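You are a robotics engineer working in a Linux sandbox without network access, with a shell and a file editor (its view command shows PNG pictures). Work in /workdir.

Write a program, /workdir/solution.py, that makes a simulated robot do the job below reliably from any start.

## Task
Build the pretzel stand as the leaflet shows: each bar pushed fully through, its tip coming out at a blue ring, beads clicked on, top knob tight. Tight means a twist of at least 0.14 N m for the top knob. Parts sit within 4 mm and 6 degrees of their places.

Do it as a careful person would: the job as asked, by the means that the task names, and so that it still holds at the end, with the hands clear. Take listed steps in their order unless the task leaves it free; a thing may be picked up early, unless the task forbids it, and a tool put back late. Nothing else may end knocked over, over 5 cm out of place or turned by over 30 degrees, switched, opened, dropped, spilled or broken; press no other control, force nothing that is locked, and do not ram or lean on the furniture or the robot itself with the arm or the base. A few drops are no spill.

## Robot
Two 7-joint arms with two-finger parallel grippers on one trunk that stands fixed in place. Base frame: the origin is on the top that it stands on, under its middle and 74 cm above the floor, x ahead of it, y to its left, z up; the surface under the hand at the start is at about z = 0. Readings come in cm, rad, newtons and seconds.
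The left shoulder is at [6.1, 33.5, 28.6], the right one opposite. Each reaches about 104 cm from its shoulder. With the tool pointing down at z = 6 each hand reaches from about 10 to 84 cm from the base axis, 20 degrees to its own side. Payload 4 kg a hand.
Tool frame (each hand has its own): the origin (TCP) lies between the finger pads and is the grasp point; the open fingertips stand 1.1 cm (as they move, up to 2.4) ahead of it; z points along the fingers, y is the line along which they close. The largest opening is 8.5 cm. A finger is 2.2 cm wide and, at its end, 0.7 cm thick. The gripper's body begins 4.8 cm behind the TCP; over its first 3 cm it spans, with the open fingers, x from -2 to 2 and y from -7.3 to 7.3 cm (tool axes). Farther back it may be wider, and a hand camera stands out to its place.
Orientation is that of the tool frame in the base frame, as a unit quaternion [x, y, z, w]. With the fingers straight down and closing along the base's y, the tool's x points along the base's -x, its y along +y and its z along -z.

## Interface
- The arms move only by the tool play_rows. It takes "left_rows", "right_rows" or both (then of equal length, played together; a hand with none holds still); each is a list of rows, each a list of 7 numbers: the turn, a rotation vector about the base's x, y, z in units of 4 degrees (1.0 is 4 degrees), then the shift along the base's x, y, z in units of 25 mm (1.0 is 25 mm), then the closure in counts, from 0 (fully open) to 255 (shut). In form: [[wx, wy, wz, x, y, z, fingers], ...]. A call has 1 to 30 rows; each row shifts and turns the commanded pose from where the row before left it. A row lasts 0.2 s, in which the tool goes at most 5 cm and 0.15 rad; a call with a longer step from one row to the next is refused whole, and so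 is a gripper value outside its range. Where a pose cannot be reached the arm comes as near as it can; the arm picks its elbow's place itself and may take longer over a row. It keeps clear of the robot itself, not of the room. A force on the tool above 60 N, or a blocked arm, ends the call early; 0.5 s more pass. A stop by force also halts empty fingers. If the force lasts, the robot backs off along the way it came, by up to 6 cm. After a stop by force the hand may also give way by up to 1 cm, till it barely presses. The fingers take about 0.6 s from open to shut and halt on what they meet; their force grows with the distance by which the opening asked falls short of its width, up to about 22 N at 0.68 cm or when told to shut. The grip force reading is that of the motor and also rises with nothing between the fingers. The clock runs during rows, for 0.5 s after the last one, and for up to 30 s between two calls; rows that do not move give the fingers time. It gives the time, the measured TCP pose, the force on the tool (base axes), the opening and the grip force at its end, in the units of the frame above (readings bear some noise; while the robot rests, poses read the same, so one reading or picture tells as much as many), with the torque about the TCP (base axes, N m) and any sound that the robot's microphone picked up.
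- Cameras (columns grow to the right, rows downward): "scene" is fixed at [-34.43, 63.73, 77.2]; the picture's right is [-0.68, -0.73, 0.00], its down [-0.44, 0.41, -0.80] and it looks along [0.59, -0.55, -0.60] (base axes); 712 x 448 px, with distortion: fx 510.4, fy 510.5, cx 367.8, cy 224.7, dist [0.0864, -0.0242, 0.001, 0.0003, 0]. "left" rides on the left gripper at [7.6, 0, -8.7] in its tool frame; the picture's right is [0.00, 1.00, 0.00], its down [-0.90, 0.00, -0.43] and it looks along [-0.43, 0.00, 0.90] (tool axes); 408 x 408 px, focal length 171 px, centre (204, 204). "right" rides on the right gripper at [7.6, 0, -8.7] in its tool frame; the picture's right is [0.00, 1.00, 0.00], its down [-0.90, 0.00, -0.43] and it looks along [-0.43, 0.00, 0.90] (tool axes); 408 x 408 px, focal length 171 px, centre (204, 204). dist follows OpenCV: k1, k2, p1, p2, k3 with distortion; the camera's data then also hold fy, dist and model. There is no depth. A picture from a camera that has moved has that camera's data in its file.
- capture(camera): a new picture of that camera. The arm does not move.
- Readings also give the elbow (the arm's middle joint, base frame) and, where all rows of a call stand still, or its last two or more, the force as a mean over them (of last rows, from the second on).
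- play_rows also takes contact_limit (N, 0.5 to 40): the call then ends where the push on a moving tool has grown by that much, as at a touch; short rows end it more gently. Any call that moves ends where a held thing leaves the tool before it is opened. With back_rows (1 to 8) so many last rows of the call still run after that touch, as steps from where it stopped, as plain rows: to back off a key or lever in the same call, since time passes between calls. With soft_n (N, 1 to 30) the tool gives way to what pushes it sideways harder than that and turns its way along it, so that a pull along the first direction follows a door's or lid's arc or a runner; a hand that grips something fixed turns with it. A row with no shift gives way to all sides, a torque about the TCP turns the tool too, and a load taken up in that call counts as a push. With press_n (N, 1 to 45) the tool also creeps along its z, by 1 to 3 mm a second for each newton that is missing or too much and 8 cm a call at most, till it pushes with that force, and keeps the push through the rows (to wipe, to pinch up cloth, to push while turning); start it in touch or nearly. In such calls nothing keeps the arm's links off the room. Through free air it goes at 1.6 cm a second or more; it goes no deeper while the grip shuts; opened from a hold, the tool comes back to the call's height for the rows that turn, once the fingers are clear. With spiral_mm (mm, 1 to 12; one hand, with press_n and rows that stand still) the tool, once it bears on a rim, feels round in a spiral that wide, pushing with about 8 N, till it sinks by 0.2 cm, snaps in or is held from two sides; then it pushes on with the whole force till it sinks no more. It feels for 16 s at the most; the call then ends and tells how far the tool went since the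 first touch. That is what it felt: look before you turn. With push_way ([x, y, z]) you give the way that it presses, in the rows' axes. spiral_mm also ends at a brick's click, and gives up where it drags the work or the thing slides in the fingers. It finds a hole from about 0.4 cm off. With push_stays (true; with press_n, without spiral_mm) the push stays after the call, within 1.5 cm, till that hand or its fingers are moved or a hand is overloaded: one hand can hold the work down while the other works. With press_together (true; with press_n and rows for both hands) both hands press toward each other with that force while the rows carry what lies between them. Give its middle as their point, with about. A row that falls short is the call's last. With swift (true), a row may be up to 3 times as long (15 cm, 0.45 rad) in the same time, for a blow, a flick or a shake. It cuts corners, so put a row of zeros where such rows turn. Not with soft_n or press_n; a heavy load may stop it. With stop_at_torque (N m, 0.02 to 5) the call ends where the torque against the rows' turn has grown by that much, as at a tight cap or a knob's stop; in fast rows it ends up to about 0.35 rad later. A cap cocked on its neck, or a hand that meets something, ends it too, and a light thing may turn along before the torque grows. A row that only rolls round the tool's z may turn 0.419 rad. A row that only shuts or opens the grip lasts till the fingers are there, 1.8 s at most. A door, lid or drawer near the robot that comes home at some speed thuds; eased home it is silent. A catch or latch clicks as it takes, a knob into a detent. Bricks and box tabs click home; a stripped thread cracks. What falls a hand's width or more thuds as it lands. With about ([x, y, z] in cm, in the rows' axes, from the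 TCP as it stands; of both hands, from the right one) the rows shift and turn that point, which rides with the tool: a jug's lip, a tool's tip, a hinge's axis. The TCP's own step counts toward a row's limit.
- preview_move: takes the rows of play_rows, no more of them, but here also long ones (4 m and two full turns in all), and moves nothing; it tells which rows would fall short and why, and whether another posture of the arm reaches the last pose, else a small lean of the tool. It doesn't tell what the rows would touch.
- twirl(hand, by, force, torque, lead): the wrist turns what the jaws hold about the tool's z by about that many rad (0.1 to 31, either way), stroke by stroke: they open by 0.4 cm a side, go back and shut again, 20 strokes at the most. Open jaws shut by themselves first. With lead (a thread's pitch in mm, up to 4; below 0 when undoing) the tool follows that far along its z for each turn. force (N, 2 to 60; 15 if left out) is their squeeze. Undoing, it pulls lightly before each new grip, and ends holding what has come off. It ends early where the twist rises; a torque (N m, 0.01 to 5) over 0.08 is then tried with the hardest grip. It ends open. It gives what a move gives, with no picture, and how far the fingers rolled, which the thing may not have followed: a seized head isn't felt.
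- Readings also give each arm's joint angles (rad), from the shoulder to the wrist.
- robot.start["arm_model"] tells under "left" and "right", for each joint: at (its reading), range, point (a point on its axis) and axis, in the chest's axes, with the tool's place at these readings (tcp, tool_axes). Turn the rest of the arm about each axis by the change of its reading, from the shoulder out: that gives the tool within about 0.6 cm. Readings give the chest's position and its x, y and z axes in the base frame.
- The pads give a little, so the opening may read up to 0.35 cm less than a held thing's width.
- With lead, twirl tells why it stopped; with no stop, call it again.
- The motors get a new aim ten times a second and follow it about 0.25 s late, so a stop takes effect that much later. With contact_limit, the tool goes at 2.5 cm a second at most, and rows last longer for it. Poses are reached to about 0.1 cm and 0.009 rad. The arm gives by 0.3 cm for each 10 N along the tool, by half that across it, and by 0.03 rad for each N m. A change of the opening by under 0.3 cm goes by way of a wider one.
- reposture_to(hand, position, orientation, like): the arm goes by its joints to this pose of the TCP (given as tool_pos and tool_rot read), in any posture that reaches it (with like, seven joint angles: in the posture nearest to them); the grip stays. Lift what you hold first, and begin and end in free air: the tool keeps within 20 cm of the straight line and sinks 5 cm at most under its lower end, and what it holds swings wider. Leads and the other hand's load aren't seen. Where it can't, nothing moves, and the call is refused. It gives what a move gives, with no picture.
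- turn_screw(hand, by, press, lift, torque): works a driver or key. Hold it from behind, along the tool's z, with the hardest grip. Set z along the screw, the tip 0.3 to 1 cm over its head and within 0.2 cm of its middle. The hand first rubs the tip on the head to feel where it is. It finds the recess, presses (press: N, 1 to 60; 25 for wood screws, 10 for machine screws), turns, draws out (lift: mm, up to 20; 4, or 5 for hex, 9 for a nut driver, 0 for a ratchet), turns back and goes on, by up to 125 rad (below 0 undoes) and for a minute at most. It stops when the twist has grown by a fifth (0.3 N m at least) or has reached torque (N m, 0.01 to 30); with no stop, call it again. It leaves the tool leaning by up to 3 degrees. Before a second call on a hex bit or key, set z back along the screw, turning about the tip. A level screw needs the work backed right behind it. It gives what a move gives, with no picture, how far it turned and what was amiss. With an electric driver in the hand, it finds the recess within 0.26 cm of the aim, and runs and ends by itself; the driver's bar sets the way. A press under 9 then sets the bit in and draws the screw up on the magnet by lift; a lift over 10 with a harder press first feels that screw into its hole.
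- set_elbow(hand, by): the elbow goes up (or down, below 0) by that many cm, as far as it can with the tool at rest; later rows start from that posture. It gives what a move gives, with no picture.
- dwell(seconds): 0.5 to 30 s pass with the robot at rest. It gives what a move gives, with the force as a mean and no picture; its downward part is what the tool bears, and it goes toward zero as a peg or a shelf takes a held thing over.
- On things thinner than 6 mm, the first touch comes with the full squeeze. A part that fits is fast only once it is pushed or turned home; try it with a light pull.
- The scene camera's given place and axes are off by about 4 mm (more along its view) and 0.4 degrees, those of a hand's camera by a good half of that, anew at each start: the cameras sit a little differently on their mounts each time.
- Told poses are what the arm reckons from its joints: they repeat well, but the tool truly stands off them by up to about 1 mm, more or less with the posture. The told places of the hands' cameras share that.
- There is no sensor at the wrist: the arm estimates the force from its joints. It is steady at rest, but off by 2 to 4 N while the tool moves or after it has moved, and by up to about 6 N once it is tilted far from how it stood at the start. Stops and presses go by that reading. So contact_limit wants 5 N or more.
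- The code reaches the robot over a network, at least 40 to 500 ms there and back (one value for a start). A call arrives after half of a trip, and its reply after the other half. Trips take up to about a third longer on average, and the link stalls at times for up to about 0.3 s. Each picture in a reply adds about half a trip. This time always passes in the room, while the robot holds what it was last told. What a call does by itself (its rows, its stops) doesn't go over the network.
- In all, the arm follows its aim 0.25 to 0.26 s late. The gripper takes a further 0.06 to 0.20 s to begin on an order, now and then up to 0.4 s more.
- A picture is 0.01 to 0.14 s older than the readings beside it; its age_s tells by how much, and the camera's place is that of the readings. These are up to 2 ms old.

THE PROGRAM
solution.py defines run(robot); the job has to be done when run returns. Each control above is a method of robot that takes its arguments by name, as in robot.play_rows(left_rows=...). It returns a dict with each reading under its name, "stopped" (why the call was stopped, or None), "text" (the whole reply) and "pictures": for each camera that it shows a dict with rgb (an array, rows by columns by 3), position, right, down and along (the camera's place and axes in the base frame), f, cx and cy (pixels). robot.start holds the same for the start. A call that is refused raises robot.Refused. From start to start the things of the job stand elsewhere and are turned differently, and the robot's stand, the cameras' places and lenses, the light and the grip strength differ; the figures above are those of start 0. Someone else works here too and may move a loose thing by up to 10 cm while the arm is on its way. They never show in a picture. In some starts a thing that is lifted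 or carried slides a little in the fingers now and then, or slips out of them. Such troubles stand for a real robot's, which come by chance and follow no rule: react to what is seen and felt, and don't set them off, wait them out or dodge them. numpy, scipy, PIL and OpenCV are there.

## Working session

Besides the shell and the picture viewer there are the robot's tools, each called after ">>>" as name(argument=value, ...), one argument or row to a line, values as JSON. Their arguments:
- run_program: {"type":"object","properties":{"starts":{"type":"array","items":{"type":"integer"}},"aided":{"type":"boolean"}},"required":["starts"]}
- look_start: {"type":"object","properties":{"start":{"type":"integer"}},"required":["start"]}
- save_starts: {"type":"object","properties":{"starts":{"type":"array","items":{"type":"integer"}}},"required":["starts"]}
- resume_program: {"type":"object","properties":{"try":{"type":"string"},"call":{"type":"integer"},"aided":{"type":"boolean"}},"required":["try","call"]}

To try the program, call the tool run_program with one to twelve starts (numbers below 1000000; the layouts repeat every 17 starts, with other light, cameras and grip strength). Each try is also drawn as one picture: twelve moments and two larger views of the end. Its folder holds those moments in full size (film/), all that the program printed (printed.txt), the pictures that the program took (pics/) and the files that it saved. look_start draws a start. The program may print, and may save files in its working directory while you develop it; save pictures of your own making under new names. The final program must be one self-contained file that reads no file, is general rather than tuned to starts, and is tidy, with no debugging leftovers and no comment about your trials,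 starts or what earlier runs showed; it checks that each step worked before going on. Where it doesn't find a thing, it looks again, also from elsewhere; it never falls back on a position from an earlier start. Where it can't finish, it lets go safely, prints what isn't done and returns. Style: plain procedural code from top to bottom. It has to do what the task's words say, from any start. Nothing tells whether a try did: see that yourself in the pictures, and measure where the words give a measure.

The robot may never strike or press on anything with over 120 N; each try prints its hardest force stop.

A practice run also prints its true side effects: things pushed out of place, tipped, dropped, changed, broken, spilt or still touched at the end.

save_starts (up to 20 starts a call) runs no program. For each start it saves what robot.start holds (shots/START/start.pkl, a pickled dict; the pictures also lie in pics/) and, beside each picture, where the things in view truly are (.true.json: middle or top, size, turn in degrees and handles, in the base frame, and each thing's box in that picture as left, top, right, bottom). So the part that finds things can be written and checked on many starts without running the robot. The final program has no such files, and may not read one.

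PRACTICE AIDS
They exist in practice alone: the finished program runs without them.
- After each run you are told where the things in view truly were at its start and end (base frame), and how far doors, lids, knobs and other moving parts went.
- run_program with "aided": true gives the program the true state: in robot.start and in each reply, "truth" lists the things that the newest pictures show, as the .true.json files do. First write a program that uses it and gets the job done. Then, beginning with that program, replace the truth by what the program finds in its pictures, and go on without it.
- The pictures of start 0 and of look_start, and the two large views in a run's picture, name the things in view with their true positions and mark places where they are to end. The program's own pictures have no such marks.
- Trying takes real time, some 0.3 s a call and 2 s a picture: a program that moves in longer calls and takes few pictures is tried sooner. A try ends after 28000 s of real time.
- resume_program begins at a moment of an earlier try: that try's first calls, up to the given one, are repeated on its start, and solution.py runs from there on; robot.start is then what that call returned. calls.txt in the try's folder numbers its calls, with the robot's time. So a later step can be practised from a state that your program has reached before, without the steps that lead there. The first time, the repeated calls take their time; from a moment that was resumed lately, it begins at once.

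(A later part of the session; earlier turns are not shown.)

```bash
cd /workdir && cat arm.py
```

```text
# ---------------------------------------------------------------- the robot's state

state = Record()
MOUNT = frame([7.6, 0, -8.7], [-0.43, 0, 0.9028], Y)


def other(hand):
    return HANDS[hand == "left"]


def call(name, **arguments):
    reply = getattr(state.robot, name)(**arguments)
    if "left_tool_pos" in reply:
        state.reading = reply
        state.snapped |= "snap" in str(reply.get("heard"))
        for hand, load in state.load.items():
            if load:
                load.pose = tool(hand) @ load.in_hand
    return reply


def read(hand, name):
    return np.array(state.reading[f"{hand}_{name}"], float)


def tool(hand):
    pose = shift(read(hand, "tool_pos"))
    pose[:3, :3] = Rotation.from_quat(read(hand, "tool_rot")).as_matrix()
    return pose


def fingertip(opening):
    """How far the fingertips stand ahead of the TCP."""
    return np.sqrt(33.05 - (opening / 2 - 0.55) ** 2) - 3.3


# ---------------------------------------------------------------- reach and clearance

def kinematics(hand, postures):
    """The joints' points and axes and the tool's pose, for each posture."""
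    arm, chest = state.arms[hand], state.chest
    pose = np.tile(np.eye(4), (len(postures), 1, 1))
    points, axes = [], []
    for point, axis, angle in zip(arm["point"] + chest, np.array(arm["axis"]), (postures - arm["at"]).T):
        points.append(pose[:, :3, :3] @ point + pose[:, :3, 3])
        axes.append(pose[:, :3, :3] @ axis)
        joint = np.tile(np.eye(4), (len(postures), 1, 1))
        joint[:, :3, :3] = Rotation.from_rotvec(np.outer(angle, unit(axis))).as_matrix()
        joint[:, :3, 3] = point - joint[:, :3, :3] @ point
        pose = pose @ joint
    x, _, z = np.array(arm["tool_axes"])
    return np.stack(points, 1), np.stack(axes, 1), pose @ frame(arm["tcp"] + chest, z, x)


def solve(hand, goals, postures, rounds):
    """Postures that reach the goals, found from the given ones with the upper arm's roll kept; and which do."""
    for _ in range(rounds):
        points, axes, pose = kinematics(hand, postures)
        miss = np.hstack([(goals[:, :3, 3] - pose[:, :3, 3]) / 30,
                          Rotation.from_matrix(goals[:, :3, :3] @ pose[:, :3, :3].transpose(0, 2, 1)).as_rotvec()])
        effect = np.concatenate([np.cross(axes, pose[:, None, :3, 3] - points) / 30, axes], 2)
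        effect[:, 2] = 0
        step = (effect @ np.linalg.solve(effect.transpose(0, 2, 1) @ effect + 1e-3 * np.eye(6), miss[..., None]))[..., 0]
        postures = postures + step * np.minimum(1, 0.5 / (abs(step).max(1, keepdims=True) + 1e-9))
    return postures, np.linalg.norm(miss, axis=1) < 0.005


def first_postures(hand, goals):
    """Elbow-up postures for the goals: several elbow swings, with the wrist either way over."""
    swings = np.array([0, 0.45, -0.45, 0.9, -0.9, 1.35, -1.35])
    owner = np.repeat(np.arange(len(goals)), len(swings))
    arm = state.arms[hand]
    wrist = apply_all(goals[owner], np.array([[0, 0, -31.0]]))[:, 0] - arm["point"][0]
    seeds = np.tile([0, 0.5, 0, 1.6, 0, 1.0, 0], (len(owner), 1))
    seeds[:, 0] = np.arctan2(wrist[:, 1], wrist[:, 0]) * arm["axis"][0][2]
    seeds[:, 2] = np.tile(swings, len(goals))
    postures, reached = solve(hand, goals[owner], seeds, 22)
    postures, owner = postures[reached], owner[reached]
    flipped = postures * [1, 1, 1, 1, 1, -1, 1] + np.pi * np.array([0, 0, 0, 0, 1, 0, 1])
    return (np.vstack([postures, flipped]) + np.pi) % (2 * np.pi) - np.pi, np.tile(owner, 2)


def apply_all(poses, points):
    return points @ poses[:, :3, :3].transpose(0, 2, 1) + poses[:, None, :3, 3]


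def chain_of_balls(a, b, radius, count):
    return np.column_stack([np.linspace(a, b, count), np.full(count, radius)])


def placed(pose, balls):
    return np.column_stack([apply(pose, balls[:, :3]), balls[:, 3]])


def hand_balls(opening):
    half, tip = opening / 2, fingertip(opening)
    sided = np.array([[0, half + 0.35, tip - 1, 1.0], [0, half + 1.4, tip - 4.3, 1.7], [0, 4.3, -6.3, 2.3], [5.5, 2.6, -15.5, 2.4]])
    return np.vstack([sided, sided * [1, -1, 1, 1], [[0, 0, -7, 2.3], [-4.3, 0, -10, 2.3], [8.2, 0, -9.9, 1.9], [0, 0, -12.5, 4.2]],
                      chain_of_balls(-17 * Z, -27 * Z, 4.3, 3)])


def arm_balls(hand, postures, opening, load=None):
    """The arm as balls (centres for each posture, radii): upper arm and forearm first, then the hand and its load."""
    points, _, pose = kinematics(hand, postures)
    links = [points[:, a, None] + np.linspace(start, 1, 6)[:, None] * (points[:, b] - points[:, a])[:, None]
             for a, b, start in ((1, 3, 0.15), (3, 5, 0.17))]
    balls = hand_balls(opening)
    if load:
        balls = np.vstack([balls, placed(load.in_hand, load.balls)])
    return np.concatenate([*links, apply_all(pose, balls[:, :3])], 1), np.hstack([np.full(6, 5.8), np.full(6, 5.2), balls[:, 3]])


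BALLS = {
    "foot": np.array([[*(radius * level(a) - 1.5 * Z), 1.9] for radius, step in ((5.7, 24), (2.7, 60)) for a in range(0, 360, step)]),
    "post": chain_of_balls(-0.7 * Z, 24.2 * Z, 1.9, 13),
    "bar": np.vstack([chain_of_balls(0.7 * Z, 11 * Z, 0.6, 9), chain_of_balls(-0.6 * Z, -7 * Z, 0.8, 6), [[0, 0, -8.55, 1.15]]]),
    "bead": np.array([[0, 0, 0, 1.15]]),
    "knob": np.array([[0, 0, 0, 1.8]]),
}
TRUNK = np.vstack([[[0, 0, 2, 5.5], [4, 0, 10, 4.5], [-5, 0, 10, 4.5]], chain_of_balls(14 * Z, 100 * Z, 3.0, 22)])


def shoulders():
    return np.vstack([chain_of_balls([*state.arms[hand]["point"][0][:2], 2], state.arms[hand]["point"][1] + state.chest, 5.5, 7)
                      for hand in HANDS] + [[[*(state.arms[hand]["point"][1] + state.chest), 7]] for hand in HANDS])


def obstacles(hand, absent=()):
    """All that this hand must keep off, as balls. The other arm counts with some room to spare."""
    balls = [placed(thing.pose, thing.balls) for thing in state.things if thing not in absent and thing is not state.load[hand]]
    if other(hand) not in absent:
        centres, radii = arm_balls(other(hand), read(other(hand), "joint angles")[None], read(other(hand), "opening"))
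        balls.append(np.column_stack([centres[0], radii + np.clip(radii - 2, 0, 1.5)]))
    return np.vstack([*balls, state.clutter, TRUNK])


def distances(centres, radii, balls):
    return np.array([(cdist(points, balls[:, :3]) - balls[:, 3]).min(1) for points in centres]) - radii


def plane(normal, point):
    return np.append(unit(normal), unit(normal) @ point)


def outside(planes, points):
    """How far points lie outside the convex space behind these planes."""
    return (points @ planes[:, :3].T - planes[:, 3]).max(-1)


def clearance(hand, postures, balls, opening, load=None):
    """The least free space round the arm, for each posture."""
    centres, radii = arm_balls(hand, postures, opening, load)
    room = np.minimum(-outside(state.room, centres), outside(state.leaflet, centres)) - radii + 0.2 * (radii < 1.2)
    upper_arm = np.linalg.norm(centres[:, 12:, None] - centres[:, None, :4], axis=-1).min(-1) - radii[12:] - 6.5
    return np.hstack([room, distances(centres, radii, balls), distances(centres[:, 8:], radii[8:], shoulders()), upper_arm]).min(1)


def within_limits(hand, postures):
    low, high = np.array(state.arms[hand]["range"]).T
    margin = np.array([0.2, 0.2, 0.2, 0.04, 0.2, 0.1, 0.2])
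    return ((postures > low + margin) & (postures < high - margin)).all(1) & (postures[:, 3] > 0.3)


def rank(hand, options, touched=(), absent=(), opening=None, spare=0):
    """Sorts out the options that the arm can follow with so much room to spare, best first.

    An option has a cost and a course of poses. The arm travels to the first one, which must stand clear of all
    that is not absent, and goes straight through the others, where it may meet the touched things.
    """
    opening = read(hand, "opening") if opening is None else opening
    load = None if state.load[hand] in absent else state.load[hand]
    courses = np.array([option.course for option in options])
    first, owner = first_postures(hand, courses[:, 0])
    postures, free = first, np.full(len(first), np.inf)
    for k in range(courses.shape[1]):
        keep = within_limits(hand, postures) & (free > spare)
        if k and keep.any():
            postures, reached = solve(hand, courses[owner, k], postures, 8)
            keep &= reached & within_limits(hand, postures)
        first, owner, postures, free = first[keep], owner[keep], postures[keep], free[keep]
        if not keep.any():
            return []
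        free = np.minimum(free, clearance(hand, postures, obstacles(hand, [*absent, *touched]), opening) if k else
                          clearance(hand, postures, obstacles(hand, absent), opening, load) - 0.3)
    cost = (np.array([option.cost for option in options])[owner] + 0.6 * abs(first[:, 2]) + 0.5 * (first[:, 5] < 0)
            + 0.15 * abs(first - read(hand, "joint angles")).sum(1) - 0.3 * np.minimum(free, 3)
            + state.random.uniform(0, state.variety, len(options))[owner])
    return [Record(**vars(options[owner[k]]), posture=first[k]) for k in np.argsort(cost) if free[k] > spare]


def between(postures, step):
    """The postures along a path through these, at most step (rad) apart."""
    legs = [np.linspace(a, b, int(abs(b - a).max() / step) + 2)[1:] for a, b in zip(postures, postures[1:])]
    return np.vstack(legs)


def find_way(hand, goal):
    """A free path of postures to this one, or None."""
    start, balls, opening, load = read(hand, "joint angles"), obstacles(hand), read(hand, "opening"), state.load[hand]
    ends = np.array([start, goal])
    at_ends = clearance(hand, ends, balls, opening, load)
    count = 500
    shares = np.sort(state.random.uniform(-0.1, 1.1, (count, 2, 1)), axis=1)
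    spread = np.linspace(0.05, 1, count)[:, None, None] * [0.6, 0.5, 0.4, 0.5, 0.6, 0.6, 0.7]
    vias = start + shares * (goal - start) + spread * (state.random.normal(size=(count, 2, 7)) - [0, 0.8, 0, 0, 0, 0, 0])
    paths = [ends] + [np.array([start, *pair, goal]) for pair in vias if within_limits(hand, pair).all()]
    for spare, path in product((2.5, 1.2), paths):
        for step in (0.3, 0.03):
            postures = between(path, step)
            wanted = np.minimum(spare, (at_ends - 0.1 + 4 * abs(postures[:, None] - ends).max(2)).min(1))
            if (clearance(hand, postures, balls, opening, load) < wanted).any():
                break
        else:
            return path
    return None


# ---------------------------------------------------------------- moving

HIGH = 40


def travel(hand, goal, pose=None):
    """Takes the arm through free air to a posture. Tells whether it got there."""
    path = find_way(hand, goal)
    if path is None:
        return False
    legs = between(path, 1.0)
    poses = kinematics(hand, legs)[2]
    poses[-1] = poses[-1] if pose is None else pose
    for posture, pose in zip(legs, poses):
        try:
            reply = call("reposture_to", hand=hand, position=pose[:3, 3].tolist(), like=posture.tolist(),
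                         orientation=Rotation.from_matrix(pose[:3, :3]).as_quat().tolist())
        except state.robot.Refused:
            return False
        check_load(hand)
        if reply["stopped"] or abs(read(hand, "joint angles") - posture).max() > 0.6:
            return False
    return True


def choices(hand, options, **details):
    """The options that the arm can follow, worked out in batches from the cheapest on."""
    options = sorted(options, key=lambda option: option.cost)
    for k in range(0, len(options), 48):
        yield from rank(hand, options[k:k + 48], **details)[:4]


def try_to_go(hand, options, **details):
    """Takes the arm to the start of the best option that it can follow, and returns that option, or None."""
    return next((option for option in islice(choices(hand, options, **details), 6) if travel(hand, option.posture, option.course[0])), None)


def park(hand):
    """Takes the hand high up and out to its own side."""
    side, shoulder = 1 if hand == "left" else -1, [*state.arms[hand]["point"][0][:2], HIGH]
    try_to_go(hand, [Record(cost=abs(a - 15) / 10 + reach / 8, course=[frame(shoulder + reach * level(side * a), -Z, level(b))])
                     for a in range(-75, 46, 15) for reach in (25, 33) for b in range(0, 360, 30)])


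def go(hand, options, **details):
    """Like try_to_go, but if need be an idle other arm makes room, or the way leads over the parking place."""
    option = try_to_go(hand, options, **details)
    if not option and state.closure[other(hand)] < 255:
        park(other(hand))
        option = try_to_go(hand, options, **details)
    if not option and any(choices(hand, options, **details)):
        park(hand)
        option = try_to_go(hand, options, **details)
    if not option:
        raise Trouble(f"the {hand} arm finds no way to its place")
    return option


def play(hand, rows, **options):
    reply = call("play_rows", **{f"{hand}_rows": [[*map(float, row), state.closure[hand]] for row in rows]}, **options)
    check_load(hand)
    return reply


def glide(hand, way, twist=(0, 0, 0), pace=1.5, limit=15):
    """Shifts and turns the tool's aim evenly, by at most pace cm a row. Tells whether it met less than limit N."""
    count = int(np.ceil(max(np.linalg.norm(way) / pace, np.linalg.norm(twist) / 0.08, 1)))
    row = np.hstack([np.degrees(twist) / 4, np.divide(way, 2.5)]) / count
    guard = {"contact_limit": limit} if limit else {}
    return not any(play(hand, [row] * min(30, count - k), **guard)["stopped"] for k in range(0, count, 30))


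def move(hand, goal, limit=15):
    """A straight move that must get to its goal without meeting anything."""
    if not glide(hand, *gap(tool(hand), goal), limit=limit) or np.linalg.norm(gap(tool(hand), goal)[0]) > 0.7:
        raise Trouble(f"the {hand} hand was stopped on its way")


def settle(hand, goal):
    """Brings the tool as exactly to a near pose as its joints' friction lets it."""
    for _ in range(4):
        way, twist = gap(tool(hand), goal)
        if np.linalg.norm(way) > 0.07 or np.linalg.norm(twist) > 0.007:
            move(hand, goal)


def withdraw(hand, by=6):
    glide(hand, -by * tool(hand)[:3, 2])


def open_to(hand, width):
    state.load[hand] = None
    closure = round((8.5 - width) * 30)
    if closure != state.closure[hand]:
        state.closure[hand] = closure
        play(hand, np.zeros((1, 6)))


def shut_on(hand, width):
    open_to(hand, 0)
    if not -0.55 < read(hand, "opening") - width < 0.35:
        raise Trouble(f"the {hand} hand did not get hold of its part")


def check_load(hand):
    load = state.load[hand]
    if load and read(hand, "opening") < load.width - 0.6:
        state.load[hand] = None
        state.things.remove(load)
        raise Trouble(f"the {load.kind} slipped out of the {hand} hand")


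def look(hand):
    """A picture from a hand's camera, placed by the tool's pose and the camera's mount."""
    picture = call("capture", camera=hand)["pictures"][hand]
    view = Record(hand=hand, rgb=picture["rgb"].astype(np.float32), base=tool(hand) @ MOUNT, mount=state.mount[hand],
                  centre=np.array([picture["cx"], picture["cy"]]) - 0.5, focal=picture["f"])
    view.pose = view.base @ view.mount.pose
    view.cover = np.full(view.rgb.shape[:2], 1000, np.float32)
    view.cover[280:] = 0
    balls = [TRUNK, shoulders()]
    for owner in HANDS:
        cover(view, [apply(tool(owner), corners) for corners in finger_boxes(read(owner, "opening"))])
        centres, radii = arm_balls(owner, read(owner, "joint angles")[None], read(owner, "opening"))
        balls.append(np.column_stack([centres[0], radii])[:12 if owner == hand else None])
    cover(view, [ball[:3] + ovoid(ball[3], ball[3])[::3] * 1.1 for ball in np.vstack(balls) if ball[3] > 1.8])
    return view


def finger_boxes(opening):
    half, tip = opening / 2, fingertip(opening)
    for side in (1, -1):
        yield box((-1.1, 1.1), (side * half, side * (half + 0.7)), (tip - 3.75, tip))
        yield box((-1.4, 1.4), (side * (half + 0.7), side * (half + 1.4)), (tip - 6, tip - 1))
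        yield box((-2, 2), (side * (half + 0.2), side * 6.5), (-9, tip - 4))
```

```bash
cd /workdir && cat see.py
```

```text
# ---------------------------------------------------------------- the table from above

CELL = 0.3
CELLS = np.stack(np.meshgrid(np.arange(-30, 90, CELL), np.arange(-80, 85, CELL), 0.0, indexing="ij"), -1)[:, :, 0]


def colours(view, height):
    """A view laid onto a level plane: which cells show, and which have each colour, as judged against the table."""
    pixels, depth = project(view, (CELLS + height * Z).reshape(-1, 3))
    pixels, depth = pixels.reshape(*CELLS.shape[:2], 2), depth.reshape(CELLS.shape[:2])
    shown = (depth > 2) & (pixels > 1).all(-1) & (pixels < np.array(view.rgb.shape[1::-1]) - 2).all(-1)
    shown &= sample(view.cover, pixels) > depth
    red, _, blue = np.log(sample(cv2.GaussianBlur(view.rgb, (0, 0), 0.7), pixels) + 3).transpose(2, 0, 1)
    if view.hand not in state.table_tone:
        state.table_tone[view.hand] = np.percentile((red - blue)[shown & (abs(CELLS[..., 0] - 28) < 17) & (abs(CELLS[..., 1]) < 35)], 25)
    tones, places = np.dstack([red - blue, red]), CELLS + Z
    warmth, light = red - blue - state.table_tone[view.hand], 0 * red
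    for _ in range(3):
        table = (shown & (abs(warmth) < 0.07))[::5, ::5]
        if table.sum() > 200:
            trend = np.linalg.lstsq(places[::5, ::5][table], tones[::5, ::5][table], rcond=None)[0]
            warmth, light = (tones - places @ trend).transpose(2, 0, 1)
    return shown, {"table": abs(warmth) < 0.07, "blue": warmth < -0.35, "warm": warmth > 0.3, "light": (warmth > 0.25) & (light > -0.05)}


def shares(views, height):
    """For each colour and cell, the share of the views showing that cell which see this colour there."""
    seen, sums = np.zeros(CELLS.shape[:2], np.float32), {}
    for view in views:
        shown, masks = colours(view, height)
        seen += shown
        sums = {colour: sums.get(colour, 0) + (mask & shown).astype(np.float32) for colour, mask in masks.items()}
    return {colour: np.where(seen > 0, total / np.maximum(seen, 1), np.nan) for colour, total in sums.items()}


def largest_patch(mask, width):
    """The cells of the largest patch that is at least this wide."""
    mask = cv2.morphologyEx(mask.astype(np.uint8), cv2.MORPH_OPEN, np.ones((int(width / CELL) | 1,) * 2))
    count, labels, sizes, _ = cv2.connectedComponentsWithStats(mask)
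    if count < 2:
        raise Trouble("the table and the leaflet cannot be made out")
    return CELLS[labels == 1 + sizes[1:, cv2.CC_STAT_AREA].argmax()][::7]


def straight_side(points, headings):
    """Of these outward headings, the one along which the points end in the longest straight edge."""
    reaches = (points @ level(a) for a in headings)
    return level(headings[np.argmax([(reach > np.percentile(reach, 99.8) - 1.5).sum() for reach in reaches])])


def find_room(seen):
    """The table stands in a corner: walls run along its far and right sides."""
    points = largest_patch(seen["table"] > 0.6, 3)
    ahead = straight_side(points, np.arange(-65, 25, 0.5))
    sides = [ahead, np.cross(ahead, Z), -ahead, np.cross(Z, ahead)]
    state.table = np.array([[*side, max((points @ side).max(), (shoulders()[:, :3] @ side).max() + 10)] for side in sides])
    state.room = np.vstack([state.table + np.outer([-1.5, -1.5, 25, 30], [0, 0, 0, 1]), plane(-Z, 0 * Z), plane(Z, 100 * Z)])


def find_leaflet(seen):
    """The leaflet leans back from its front edge; the arms keep out of the wedge behind that."""
    paper = cv2.blur(((seen["table"] < 0.25) & (seen["warm"] < 0.6)).astype(np.float32), (7, 7)) > 0.5
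    points = largest_patch(paper & (outside(state.table, CELLS) < -1), 4)
    front = straight_side(points, heading(state.table[2]) + np.arange(-40, 40, 0.5))
    along, edge = np.cross(front, Z), (points @ front).max() * front
    ends = points[(edge - points) @ front < 6] @ along
    state.leaflet = np.array([plane(front + 0.5 * Z, edge), plane(Z, 27 * Z),
                              [*along, max(ends.max(), ends.min() + 42) + 1], [*-along, 1 - ends.min()]])


# ---------------------------------------------------------------- finding the parts

LYING = frame([0, 0, 0], X, Z)
KINDS = {
    "foot": Record(colour="warm", rests=[shift(0, 0, 3)], headings=[0], least=0.5, variants=[turn(Z, a) for a in range(0, 90, 11)]),
    "post": Record(colour="warm", rests=[shift(-11.4, 0, 1.5) @ LYING], headings=range(0, 180, 3), least=0.55,
                   variants=[end @ turn(Z, a) for end in (np.eye(4), shift(0, 0, 22.8) @ turn(X, 180)) for a in range(0, 360, 90)],
                   width=3.0, opening=5.5, hand="right"),
    "bar": Record(colour="light", rests=[shift(-1, 0, 1.6) @ LYING], headings=range(0, 360, 4), least=0.6,
                  variants=[np.eye(4), shift(0, 0, 1.9) @ turn(X, 180)], width=1.5, opening=3.0, hand="left"),
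    "knob": Record(colour="warm", rests=[shift(0, 0, 1.8)], headings=[0], least=0.45, variants=[np.eye(4)],
                   width=3.4, opening=5.2, hand="right"),
    "bead": Record(colour="blue", rests=[shift(0, 0, 1.05), shift(0, 0, 4.1)], headings=[0], least=0.3, variants=[np.eye(4)],
                   width=2.25, opening=4.0, hand="right"),
}
ROUND = ("bead", "knob")
SEATS = [("post", np.eye(4)),
         *[(kind, entry(k) @ shift(0, 0, depth)) for k in range(4) for kind, depth in (("bar", 0), ("bead", 11.5))],
         ("knob", shift(0, 0, 26.8))]
STAND_DOUBT = [0.3, 0.3, 0.1, 0.7, 0.7, 2]
LOOKOUTS = [((36, 20), (36, -20)), ((14, 10), (24, -45)), ((36, 50), (52, -25))]


def new_thing(kind, pose):
    return Record(kind=kind, shape=SHAPES[kind], balls=BALLS[kind], pose=pose, match=0, upright=False)


def copy(thing, **changes):
    return Record(**{**vars(thing), **changes})


def loose(kind):
    return [thing for thing in state.things if thing.kind == kind and thing is not state.stand and thing not in state.seated]


def neighbours(thing):
    """What else may stand in the way of seeing this thing."""
    return [near for near in state.things if near is not thing
            and (near is state.stand or np.linalg.norm(near.pose[:2, 3] - thing.pose[:2, 3]) < 25)]


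def doubts_along(thing, axes, shifts, turns):
    """Doubts that are given along the axes of this pose, in the thing's own axes. Round parts keep their turn."""
    shifts, turns = np.sqrt(np.square([shifts, turns]) @ np.square(axes[:3, :3].T @ thing.pose[:3, :3]))
    return {thing: [*shifts, *turns * (thing.kind not in ROUND)]}


def resting(thing):
    """The doubts about a thing at rest. A bar may lie on its rack or on the table; all else lies flat."""
    lift, tilt = (0.3, 1) if thing.kind == "bar" else (0.01, 0.02)
    return doubts_along(thing, np.eye(4), [0.7, 0.7, lift], [tilt, tilt, 3])


def held(hand):
    """The doubts about a part that may have slid between the fingers."""
    return doubts_along(state.load[hand], tool(hand), [0.25, 0.08, 0.25], [0.8, 2, 0.8])


def footprint(kind, pose, corner=CELLS[0, 0], size=CELLS.shape[:2], margin=0.0):
    """The cells that a part covers when seen from straight above."""
    mask = np.zeros(size, np.uint8)
    for part in SHAPES[kind]:
        cells = (apply(pose, part.corners) - corner)[:, 1::-1] / CELL
        cv2.fillConvexPoly(mask, cv2.convexHull(np.round(cells * 16).astype(np.int32)), 1, shift=4)
    return cv2.distanceTransform(1 - mask, cv2.DIST_L2, 3) * CELL <= margin


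def likely_poses(kind, layers, taken):
    """Resting poses in which this kind of part fills its outline with its colour and has none around it, best first."""
    about = KINDS[kind]
    half = int(abs(apply(about.rests[0], np.vstack([part.corners for part in SHAPES[kind]]))[:, :2]).max() / CELL) + 8
    best, which, poses = np.zeros(taken.shape, np.float32), np.zeros(taken.shape, int), []
    for rest in about.rests:
        share = np.nan_to_num(layers(rest[2, 3])[about.colour], nan=0.2) * ~taken
        for pose in (turn(Z, a) @ rest for a in about.headings):
            body, rim, ring = (footprint(kind, pose, -half * CELL, (2 * half + 1,) * 2, margin) for margin in (0, 0.5, 1.4))
            score = cv2.filter2D(share, -1, (body / body.sum() - (ring & ~rim) / (ring & ~rim).sum()).astype(np.float32))
            which[score > best], best = len(poses), np.maximum(best, score)
            poses.append(pose)
    while (best * ~taken).max() > 0.35:
        cell = np.unravel_index((best * ~taken).argmax(), best.shape)
        pose = shift(CELLS[cell]) @ poses[which[cell]]
        best[footprint(kind, pose, margin=0.6)] = 0
        yield pose


def best_fit(thing, poses, views, doubts_about, others=()):
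    """Of a thing's fits from several first guesses, the one that the pictures confirm best."""
    trials = [copy(thing, pose=pose) for pose in poses]
    for trial in trials:
        fit(views, doubts_about(trial), others)
    return max(trials, key=lambda trial: trial.match)


def find_parts(kind, count, views, layers, taken):
    """Adds to the known things up to count parts of this kind, lying on cells that are not yet taken."""
    about = KINDS[kind]
    for pose in islice(likely_poses(kind, layers, taken), count + 3 if count else 0):
        guess = new_thing(kind, pose)
        thing = best_fit(guess, [pose @ variant for variant in about.variants], views, resting, neighbours(guess))
        if thing.match > about.least:
            state.things.append(thing)
            taken |= footprint(kind, thing.pose, margin=0.8)
        if len(loose(kind)) == count:
            break
    return loose(kind)


def find_stand(views):
    """Finds the post in the foot, and those parts of the step in hand that sit at their places already."""
    known = state.stand or new_thing("post", state.foot.pose)
    base = frame(state.foot.pose[:3, 3], Z, known.pose[:3, 0])
    stand = best_fit(known, [base @ turn(Z, a) for a in range(0, 360, 45)], views,
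                     lambda trial: {trial: [0.3, 0.3, 0.05, 0.3, 0.3, 15]}, [state.foot])
    if stand.match < 0.5:
        return
    state.stand = stand
    state.things.append(stand)
    state.secured = max(state.secured, 1)
    for kind, seat in SEATS[state.secured:state.secured + 2]:
        seat = state.seated[0].pose @ shift(0, 0, 11.5) if state.seated else stand.pose @ seat
        depths = range(-9, 1) if kind == "bar" else (0, 0.6)
        part = best_fit(new_thing(kind, seat), [seat @ shift(0, 0, d) for d in depths], views,
                        lambda trial: {trial: [0.1, 0.1, 0.5, 1, 1, 0]}, state.things)
        if part.match < 0.55:
            break
        state.seated.append(part)
        state.things.append(part)


def find_things(views):
    """Makes out the room and all parts anew. Tells whether none is missing."""
    before, layers = state.things, cache(partial(shares, views))
    find_room(layers(0))
    find_leaflet(layers(0))
    taken = (outside(state.table, CELLS) > 0) | (outside(state.leaflet, CELLS) < 0)
    state.things, state.seated = [], []
    for pose in islice(likely_poses("foot", layers, taken), 1):
        fit(views, {**resting(new_thing("foot", pose)), **{mount: [0.3] * 6 for mount in state.mount.values() if not mount.known}})
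    if find_parts("foot", 1, views, layers, taken):
        state.foot, = state.things
        if state.stand or not find_parts("post", 1, views, layers, taken):
            find_stand(views)
    if not loose("post") and state.stand not in state.things:
        state.things += [thing for thing in before if thing is state.stand]
        return False
    if state.stand:
        views = [copy(view, cover=view.cover.copy()) for view in views]
        for view, thing in product(views, [state.stand, *state.seated]):
            cover(view, [apply(thing.pose, part.corners) for part in thing.shape if part.facing is None])
        layers = cache(partial(shares, views))
    due = [kind for kind, _ in SEATS[state.secured + len(state.seated):]]
    found = [len(find_parts(kind, due.count(kind), views, layers, taken)) == due.count(kind) for kind in ("bar", "knob", "bead")]
    for thing in state.things:
        thing.upright = not state.troubles or any(old.upright and np.linalg.norm(old.pose[:3, 3] - thing.pose[:3, 3]) < 0.6 for old in before)
    cells = CELLS[::4, ::4][((layers(1.05)["warm"] > 0.6) & ~taken)[::4, ::4]]
    state.clutter = np.column_stack([cells + 0.4 * Z, np.full(len(cells), 0.7)])
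    return all(found)


def look_round(hand, spot):
    """Pictures all round from over this spot or near it, between which only the wrist rolls."""
    park(other(hand))
    steps = [[x, y, 0] for x in range(-18, 19, 6) for y in range(-18, 19, 6)]
    option = go(hand, [Record(cost=np.linalg.norm(step) / 2, way=way,
                              course=[frame(np.add(spot, step), -Z, level(a + way * b)) for b in range(0, 289, 36)])
                       for step in steps for way in (1, -1) for a in range(0, 360, 30)])
    views = [look(hand)]
    for _ in range(4):
        play(hand, [[0, 0, option.way * 6, 0, 0, 0]] * 3)
        views.append(look(hand))
    return views


def calibrate(hand):
    """Finds how the camera sits on the hand, by rolling it close over the foot and the post."""
    post, = loose("post")
    views = look_round(hand, [*(state.foot.pose[:2, 3] + apply(post.pose, [0, 0, 11.4])[:2]) / 2, 14])
    doubts = {trial: resting(trial)[trial] for trial in map(copy, state.things)}
    fit(views, {**doubts, state.mount[hand]: [0.3] * 6}, reaches=(8, 8, 6, 4, 3, 2, 2, 1.5, 1.5))
    if max(thing.match for thing in doubts if thing.kind in ("foot", "post")) < 0.7:
        state.mount[hand].pose = np.eye(4)
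        raise Trouble(f"the {hand} camera could not be checked against the parts")
    state.mount[hand].known = True


def survey():
    """Looks over the table, from further places as long as a part is missing."""
    views = []
    for spots in LOOKOUTS:
        for hand, spot in zip(HANDS, spots):
            views += look_round(hand, [*spot, HIGH])
        complete = find_things(views)
        unknown = [hand for hand in HANDS[::-1] if not state.mount[hand].known]
        if unknown and loose("post"):
            for hand in unknown:
                calibrate(hand)
            complete = find_things(views)
        if complete:
            break
    if not loose("post") and state.stand not in state.things:
        raise Trouble("the foot or the post is not to be seen")
```

```bash
cd /workdir && sed -n 1,330p job.py
```

```text
# ---------------------------------------------------------------- looking closely

def watch(hand, target, azimuths, elevations=(40, 30, 50), ranges=(19, 23), spare=0):
    """A picture of the target from the first of these directions that the hand can take."""
    open_to(hand, 8.5)
    options = []
    for (i, azimuth), (j, elevation), (k, distance), (m, up) in product(*map(enumerate, (azimuths, elevations, ranges, (Z, -Z)))):
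        out = (turn(Z, azimuth) @ turn(Y, -elevation))[:3, 0]
        camera = frame(target + distance * out, -out, np.cross(up, out)) @ turn(X, -14)
        options.append(Record(cost=0.2 * i + 0.4 * j + 0.3 * k + 0.2 * m, course=[camera @ inverse(MOUNT)]))
    go(hand, options, spare=spare)
    return look(hand)


def confirm(views, doubts):
    """Fits things anew to fresh pictures. The first picture's arm sets the frame; another arm may differ a little."""
    views = [view if view.hand == views[0].hand else copy(view, mount=copy(view.mount)) for view in views]
    mounts = {view.mount: [0.15, 0.15, 0.15, 0.1, 0.1, 0.1] for view in views if view.hand != views[0].hand}
    others = {near: None for thing in doubts for near in neighbours(thing)}
    fit(views, {**doubts, **mounts}, others)
    if min(thing.match for thing in doubts) < 0.7:
        wider = {thing: np.multiply(doubt, 3) for thing, doubt in doubts.items()}
        fit(views, {**wider, **mounts}, others, reaches=(18, 14, 10, 7, 5, 3, 2, 1.5, 1.5))
    for hand, load in state.load.items():
        if load in doubts:
            load.in_hand = inverse(tool(hand)) @ load.pose
    for thing in doubts:
        if thing.match < 0.45:
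            raise Trouble(f"the {thing.kind} is not where it was expected")


def examine(thing):
    """Finds out from three sides which way up a bead or the knob lies."""
    hand = min(HANDS, key=lambda hand: np.linalg.norm(thing.pose[:2, 3] - state.arms[hand]["point"][0][:2]) - 25 * (hand == "right"))
    park(other(hand))
    views = []
    for azimuth in (0, 120, 240):
        try:
            views.append(watch(hand, thing.pose[:3, 3], azimuth + np.array([0, 25, -25, 50, -50]), (40, 60), (15, 18, 22)))
        except Trouble:
            continue
    place = shift(thing.pose[:3, 3])
    poses = [place, place @ turn(X, 180)] + [place @ turn(Z, a) @ turn(Y, 100) for a in range(0, 360, 30)]
    found = best_fit(thing, poses, views, lambda trial: {trial: [0.4, 0.4, 0.4, 12, 12, 0]}, neighbours(thing))
    if found.match < 0.5:
        raise Trouble(f"the {thing.kind} is not where it was expected")
    thing.upright = found.pose[2, 2] > 0.85
    thing.pose = shift(found.pose[:3, 3]) if thing.upright else found.pose


# ---------------------------------------------------------------- picking up and putting down

def grip(at, lean, back, flip=0):
    """The tool's pose on a part: it comes from the part's x side, leans toward its z and aims at this point of its axis."""
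    return shift(0, 0, at) @ frame([0, 0, 0], -X, Z) @ turn(Y, lean) @ shift(0, 0, -back) @ turn(Z, flip)


BAR_GRIP, BEAD_GRIP, KNOB_GRIP = grip(-1.6, 45, 1.7), grip(0.74, -45, 1.28), grip(0, -90, 0.9)
WORK_GRIPS = {"post": grip(9, -45, 1.84, 180), "bar": BAR_GRIP, "bead": BEAD_GRIP, "knob": KNOB_GRIP}


def off_table(pose, width):
    """The tool's pose, raised if need be so that the fingertips stay off the table."""
    tips = apply(pose, box((-1.1, 1.1), (-width / 2 - 0.7, width / 2 + 0.7), (fingertip(width),)))
    return shift(0, 0, max(0, 0.2 - tips[:, 2].min())) @ pose


def grasps(kind, pose, grips):
    """Options for taking a part with these grips, from each side of it that is open to a hand."""
    if kind == "post":
        sides = [(0, turn(Z, a)) for a in range(0, 360, 90) if (pose @ turn(Z, a))[2, 0] > 0.6]
    elif kind == "bar" or abs(pose[2, 2]) < 0.85:
        top = turn(Z, heading(pose[2, :2]))
        sides = [(abs(a) / 12, top @ turn(Z, a)) for a in ((0, 20, -20, 35, -35) if kind == "bar" else (0,))]
    else:
        sides = [(0, turn(Z, a)) for a in range(0, 360, 20)]
    options = []
    for (cost, side), (k, hold) in product(sides, enumerate(grips)):
        goal = off_table(pose @ side @ hold, KINDS[kind].width)
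        options.append(Record(cost=cost + 0.3 * k, side=side, grip=hold, course=[goal @ shift(0, 0, -6), goal, shift(0, 0, 6) @ goal]))
    return options


def can_pick(hand, thing, grips):
    return bool(rank(hand, grasps(thing.kind, thing.pose, grips), [thing], [other(hand)], KINDS[thing.kind].opening))


def take(hand, thing, goal):
    """Moves the open hand in along its fingers and shuts it on a part."""
    move(hand, goal @ shift(0, 0, -2.5))
    settle(hand, goal)
    shut_on(hand, KINDS[thing.kind].width)
    thing.width, thing.in_hand, thing.rested = read(hand, "opening"), inverse(tool(hand)) @ thing.pose, thing.pose
    state.load[hand] = thing


def pick(hand, thing, grips):
    """Takes a part up, after a fresh look at it."""
    about = KINDS[thing.kind]
    options = grasps(thing.kind, thing.pose, grips)
    if not rank(hand, options, [thing], opening=about.opening):
        park(other(hand))
    open_to(hand, about.opening)
    option = go(hand, options, touched=[thing])
    confirm([look(hand)], resting(thing))
    goal = off_table(thing.pose @ option.side @ option.grip, about.width)
    if thing.kind != "post":
        thing.pose = thing.pose @ option.side
    take(hand, thing, goal)
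    glide(hand, 6 * Z, limit=None)
    confirm([look(hand)], held(hand))


def carried(hand, pose):
    """The tool's pose that brings its load to this pose."""
    return pose @ inverse(state.load[hand].in_hand)


def from_path(balls, start, end):
    """How far these balls are, along the table, from the straight path between two points."""
    way = (end - start)[:2]
    along = np.clip((balls[:, :2] - start[:2]) @ way / max(way @ way, 1e-6), 0, 1)
    return np.linalg.norm(balls[:, :2] - start[:2] - np.outer(along, way), axis=1) - balls[:, 3]


def free_places(thing, hand):
    """Poses on the bare table, out of the stand's way, from which the part can be taken for its job."""
    about = KINDS[thing.kind]
    if thing.kind == "post":
        rest = about.rests[0] @ turn(Z, -90 * round(heading(thing.rested[2, :2]) / 90))
    else:
        rest = shift(-1, 0, 0.9) @ turn(Y, 2) @ LYING if thing.kind == "bar" else about.rests[0]
    balls = np.vstack([obstacles(hand, [other(hand)]), shoulders()])
    start, end = state.foot.pose[:3, 3], (state.site or state.foot).pose[:3, 3]
    wanted = np.array([34, 38 if about.hand == "left" else -20, 0]) + state.random.normal(0, 5 * state.variety, 3)
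    spots = sorted(CELLS[::10, ::10].reshape(-1, 3), key=lambda spot: np.linalg.norm(spot - wanted))
    for spot, a in product(spots, range(0, 360, 30) if len(about.headings) > 1 else [0]):
        pose = shift(spot) @ turn(Z, a) @ rest
        body = placed(pose, thing.balls)
        if (max(outside(state.table, body[:, :3])) < -8 and min(outside(state.leaflet, body[:, :3])) > 3
                and from_path(body, start, end).min() > 11 and distances(body[None, :, :3], body[:, 3], balls).min() > 3
                and rank(about.hand, grasps(thing.kind, pose, [WORK_GRIPS[thing.kind]])[::5], [thing], [thing, other(about.hand)], about.opening)):
            yield pose


def put_down(hand):
    """Lays the load on a free place; a bead or the knob is turned toward standing upright as far as the grip allows."""
    thing = state.load[hand]
    round_part = thing.kind in ROUND
    tilt = max(0, np.degrees(np.arccos(np.clip(inverse(thing.in_hand)[2, 2], -1, 1) * -1)) - 48) if round_part else 0
    options = []
    for k, place in enumerate(islice(free_places(thing, hand), 150)):
        poses = [place @ turn(Z, a) @ turn(Y, -tilt) for a in (range(0, 360, 30) if round_part else [0])]
        ways = [Record(cost=0.1 * k, pose=pose, course=[shift(0, 0, 5) @ goal, goal, goal @ shift(0, 0, -5)])
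                for pose in poses for goal in [off_table(carried(hand, pose), thing.width)]]
        if rank(hand, ways, absent=[other(hand)]):
            options += ways
        if len(options) >= 4 * len(ways):
            break
    if not options:
        raise Trouble(f"there is no free place for the {thing.kind}")
    option = go(hand, options)
    confirm([look(hand)], held(hand))
    glide(hand, *gap(tool(hand), off_table(carried(hand, option.pose), thing.width)), pace=0.5, limit=7)
    open_to(hand, KINDS[thing.kind].opening)
    withdraw(hand, 5)
    thing.pose = shift(*thing.pose[:2, 3], option.pose[2, 3]) @ frame([0, 0, 0], option.pose[:3, 2], option.pose[:3, 0])
    thing.upright = thing.upright and thing.pose[2, 2] > 0.99


def shift_aside(thing):
    """Brings a part to a handier place, with whichever hand and grip can get at it."""
    if thing.kind not in ROUND:
        at, back = (11.5, 1.5) if thing.kind == "post" else (-1.6, 1.7)
        grips = [grip(at, lean, back, flip) for lean in (0, 25, -25, 45, -45) for flip in (0, 180)]
    elif thing.upright:
        grips = [grip(0, -90, 1.6), grip(0.74, -45, 1.28)]
    else:
        tilt = np.degrees(np.arccos(np.clip(thing.pose[2, 2], -1, 1)))
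        grips = [grip(0, tilt - lean - 90, KINDS[thing.kind].width / -2 + 2.95, flip) for lean in (45, 30, 10, -20) for flip in (0, 180)]
    hand = KINDS[thing.kind].hand
    hands = [hand for hand in (hand, other(hand)) if can_pick(hand, thing, grips)]
    if not hands:
        raise Trouble(f"no hand can get at the {thing.kind}")
    pick(hands[0], thing, grips)
    put_down(hands[0])


def make_ready(kind):
    """A part of this kind that lies so that its hand can take it for the job; one is shifted if there is none."""
    for _ in range(5):
        parts = sorted(loose(kind), key=lambda thing: (kind in ROUND and not thing.upright, -thing.pose[0, 3]))
        if not parts:
            raise Trouble(f"no {kind} is to be seen")
        for thing in parts:
            if kind in ROUND and not thing.upright:
                examine(thing)
            if (thing.upright or kind not in ROUND) and can_pick(KINDS[kind].hand, thing, [WORK_GRIPS[kind]]):
                return thing
        shift_aside(parts[state.troubles % len(parts)])
    raise Trouble(f"the {kind} could not be brought within reach")


def fetch(thing):
    pick(KINDS[thing.kind].hand, thing, [WORK_GRIPS[thing.kind]])


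# ---------------------------------------------------------------- the post

def wiggle_down(hand):
    """Presses down while the load is turned to and fro and led round in small circles."""
    phase = np.linspace(0, 2 * np.pi, 25)
    radius = 0.15 * np.sin(phase / 2)
    path = np.column_stack([0 * phase, 0 * phase, 5 * np.sin(2 * phase) / 4,
                            radius * np.cos(3 * phase) / 2.5, radius * np.sin(3 * phase) / 2.5, 0 * phase])
    play(hand, np.diff(path, axis=0), press_n=7, push_way=[0, 0, -1], about=(state.load[hand].pose - tool(hand))[:3, 3].tolist())


def set_post():
    """Stands the post in the foot's socket."""
    post, foot = make_ready("post"), state.foot
    park("left")
    fetch(post)
    option = go("right", [Record(cost=0, side=turn(Z, a), course=[carried("right", foot.pose @ turn(Z, a) @ shift(0, 0, z)) for z in (7, 0)])
                          for a in range(0, 360, 90)], touched=[foot])
    foot.pose = foot.pose @ option.side
    foot_doubt = {foot: [0.7, 0.7, 0.01, 0, 0, 0.5]}
    confirm([look("right")], foot_doubt)
    move("right", carried("right", foot.pose @ shift(0, 0, 3.3)))
    across = heading(tool("right")[:3, 1])
    try:
        watch("left", apply(foot.pose, [0, 0, 5]), [across + side + a for a in (0, 20, -20, 40, -40) for side in (0, 180)], (25, 35), (24, 29), 3)
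        hands = HANDS[::-1]
    except Trouble:
        hands = ["right"]
    for _ in range(3):
        for _ in range(2):
            confirm([look(hand) for hand in hands], {**held("right"), **foot_doubt})
            settle("right", carried("right", foot.pose @ shift(0, 0, 3)))
        glide("right", -3.5 * Z, pace=0.3, limit=7)
        if post.pose[2, 3] > foot.pose[2, 3] + 0.3:
            wiggle_down("right")
        confirm([look(hand) for hand in hands], {**held("right"), **foot_doubt})
        if post.pose[2, 3] < foot.pose[2, 3] + 0.6:
            break
        glide("right", (foot.pose[2, 3] + 3.3 - post.pose[2, 3]) * Z, limit=None)
    else:
        raise Trouble("the post did not go into the foot")
    open_to("right", 5.5)
    withdraw("right")
    post.pose = frame(foot.pose[:3, 3], Z, post.pose[:3, 0])
    confirm([look(hand) for hand in hands], {post: [0.3, 0.3, 0.3, 1, 1, 2], foot: [0.3, 0.3, 0.05, 0, 0, 0]})
    if post.pose[2, 3] > foot.pose[2, 3] + 0.35:
        raise Trouble("the post does not sit fully in the foot")
    state.stand, state.secured = post, 1


def holding(k):
    """The tool's pose on the post while bar k goes in: from the far side, a little above the hole."""
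    return turn(Z, ENTRY_SIDES[k] + 180) @ grip(min(HOLE_HEIGHTS[k] + 2.2, 23.2), -45, 1.84, 180)


BACKING, PUSHING = grip(-10.75, 0, 1.2, 180), grip(13.65, 0, 1.2)


def steadying(lean, roll):
    return grip(-8.42, lean, 1.0, roll)


def standing(site, k):
    """The stand's pose at the site when hole k is being worked on."""
    return site.pose @ turn(Z, -ENTRY_SIDES[k])


def choose_site():
    """The place and heading for the stand at which both arms have room for all steps and the least is in the way."""
    start = state.foot.pose[:3, 3]
    small = loose("bead") + loose("knob")
    fixed = np.vstack([obstacles("left", [*small, state.foot, state.stand, "right"]), shoulders()])
    sites = []
    for spot in [start, *CELLS[::7, ::7].reshape(-1, 3) + 3 * Z]:
        if (spot[0] > 15 and outside(state.table, spot) < -16 and outside(state.leaflet, spot * [1, 1, 0]) > 12
                and (from_path(fixed, start, spot) > np.minimum(8.5, from_path(fixed, start, start) - 0.1)).all()):
            in_way = [thing for thing in small if from_path(placed(thing.pose, thing.balls), start, spot)[0] < 8.3]
            crowding = sum(np.linalg.norm(thing.pose[:2, 3] - spot[:2]) < 12 for thing in small)
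            cost = np.linalg.norm(spot[:2] - [37, 3]) / 6 + np.linalg.norm(spot - start) / 30 + 1.5 * len(in_way) + 0.4 * crowding
            sites += [Record(pose=frame(spot, Z, level(90 + a)), in_way=in_way, cost=cost + abs(a) / 12) for a in (0, 12, -12, 24, -24, 36, -36)]
    sites.sort(key=lambda site: site.cost)
    jobs = [("right", 3, [[inverse(entry(3)) @ turn(Z, a) @ shift(0, 0, z) @ KNOB_GRIP for z in (33, 24)] for a in (0, 180)]),
            ("left", 3, [[steadying(80, 0) @ shift(0, 0, d) for d in (-5, 0)]])]
    for k in (0, 3):
        jobs += [("left", k, [[shift(0, 0, d) @ BAR_GRIP for d in (-15, 0)]]), ("left", k, [[BACKING]]), ("right", k, [[PUSHING]]),
                 ("right", k, [[inverse(entry(k)) @ holding(k) @ shift(0, 0, d) for d in (-6, 0)]]),
                 ("right", k, [[shift(0, 0, 15) @ BEAD_GRIP]])]
    for spare, first in product((2.0, 0.5), range(0, min(len(sites), 900), 30)):
        fitting = sites[first:first + 30]
        for hand, k, courses in jobs:
            options = [Record(cost=0, site=site, course=standing(site, k) @ entry(k) @ np.array(course))
                       for site, course in product(fitting, courses)]
            good = rank(hand, options, absent=[*state.things, other(hand)], opening=4, spare=spare) if options else []
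            fitting = [site for site in fitting if any(option.site is site for option in good)]
        if fitting:
            return fitting[0]
    raise Trouble("there is no room to build the stand")


def find_foot(hand):
    confirm([look(hand)], {state.foot: [0.3, 0.3, 0, 0, 0, 0]})
    state.stand.pose = frame(state.foot.pose[:3, 3], Z, state.stand.pose[:3, 0])


def slide_stand():
    """Slides the foot with the post to its site, after clearing the way."""
    state.site = choose_site()
    for thing in state.site.in_way:
        if not thing.upright:
            examine(thing)
        shift_aside(thing)
    way = (state.site.pose[:3, 3] - state.foot.pose[:3, 3]) * [1, 1, 0]
    if np.linalg.norm(way) < 1.5:
        return
    options = []
    for side, lean, by in product(range(0, 360, 90), (-45, -35, -55), range(-120, 121, 40)):
        hold = turn(Z, side) @ grip(4.7, lean, 1.84, 180)
        course = [shift(way * share) @ state.stand.pose @ turn(Z, by * share) @ hold for share in np.linspace(0, 1, 5)]
        options.append(Record(cost=abs(lean + 45) / 15 + abs(by) / 60, grip=hold, by=by,
                              course=[course[0] @ shift(0, 0, -6), *course, course[-1] @ shift(0, 0, -6)]))
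    hand = "right" if rank("right", options, [state.stand, state.foot], ["left"], 5.5) else "left"
```

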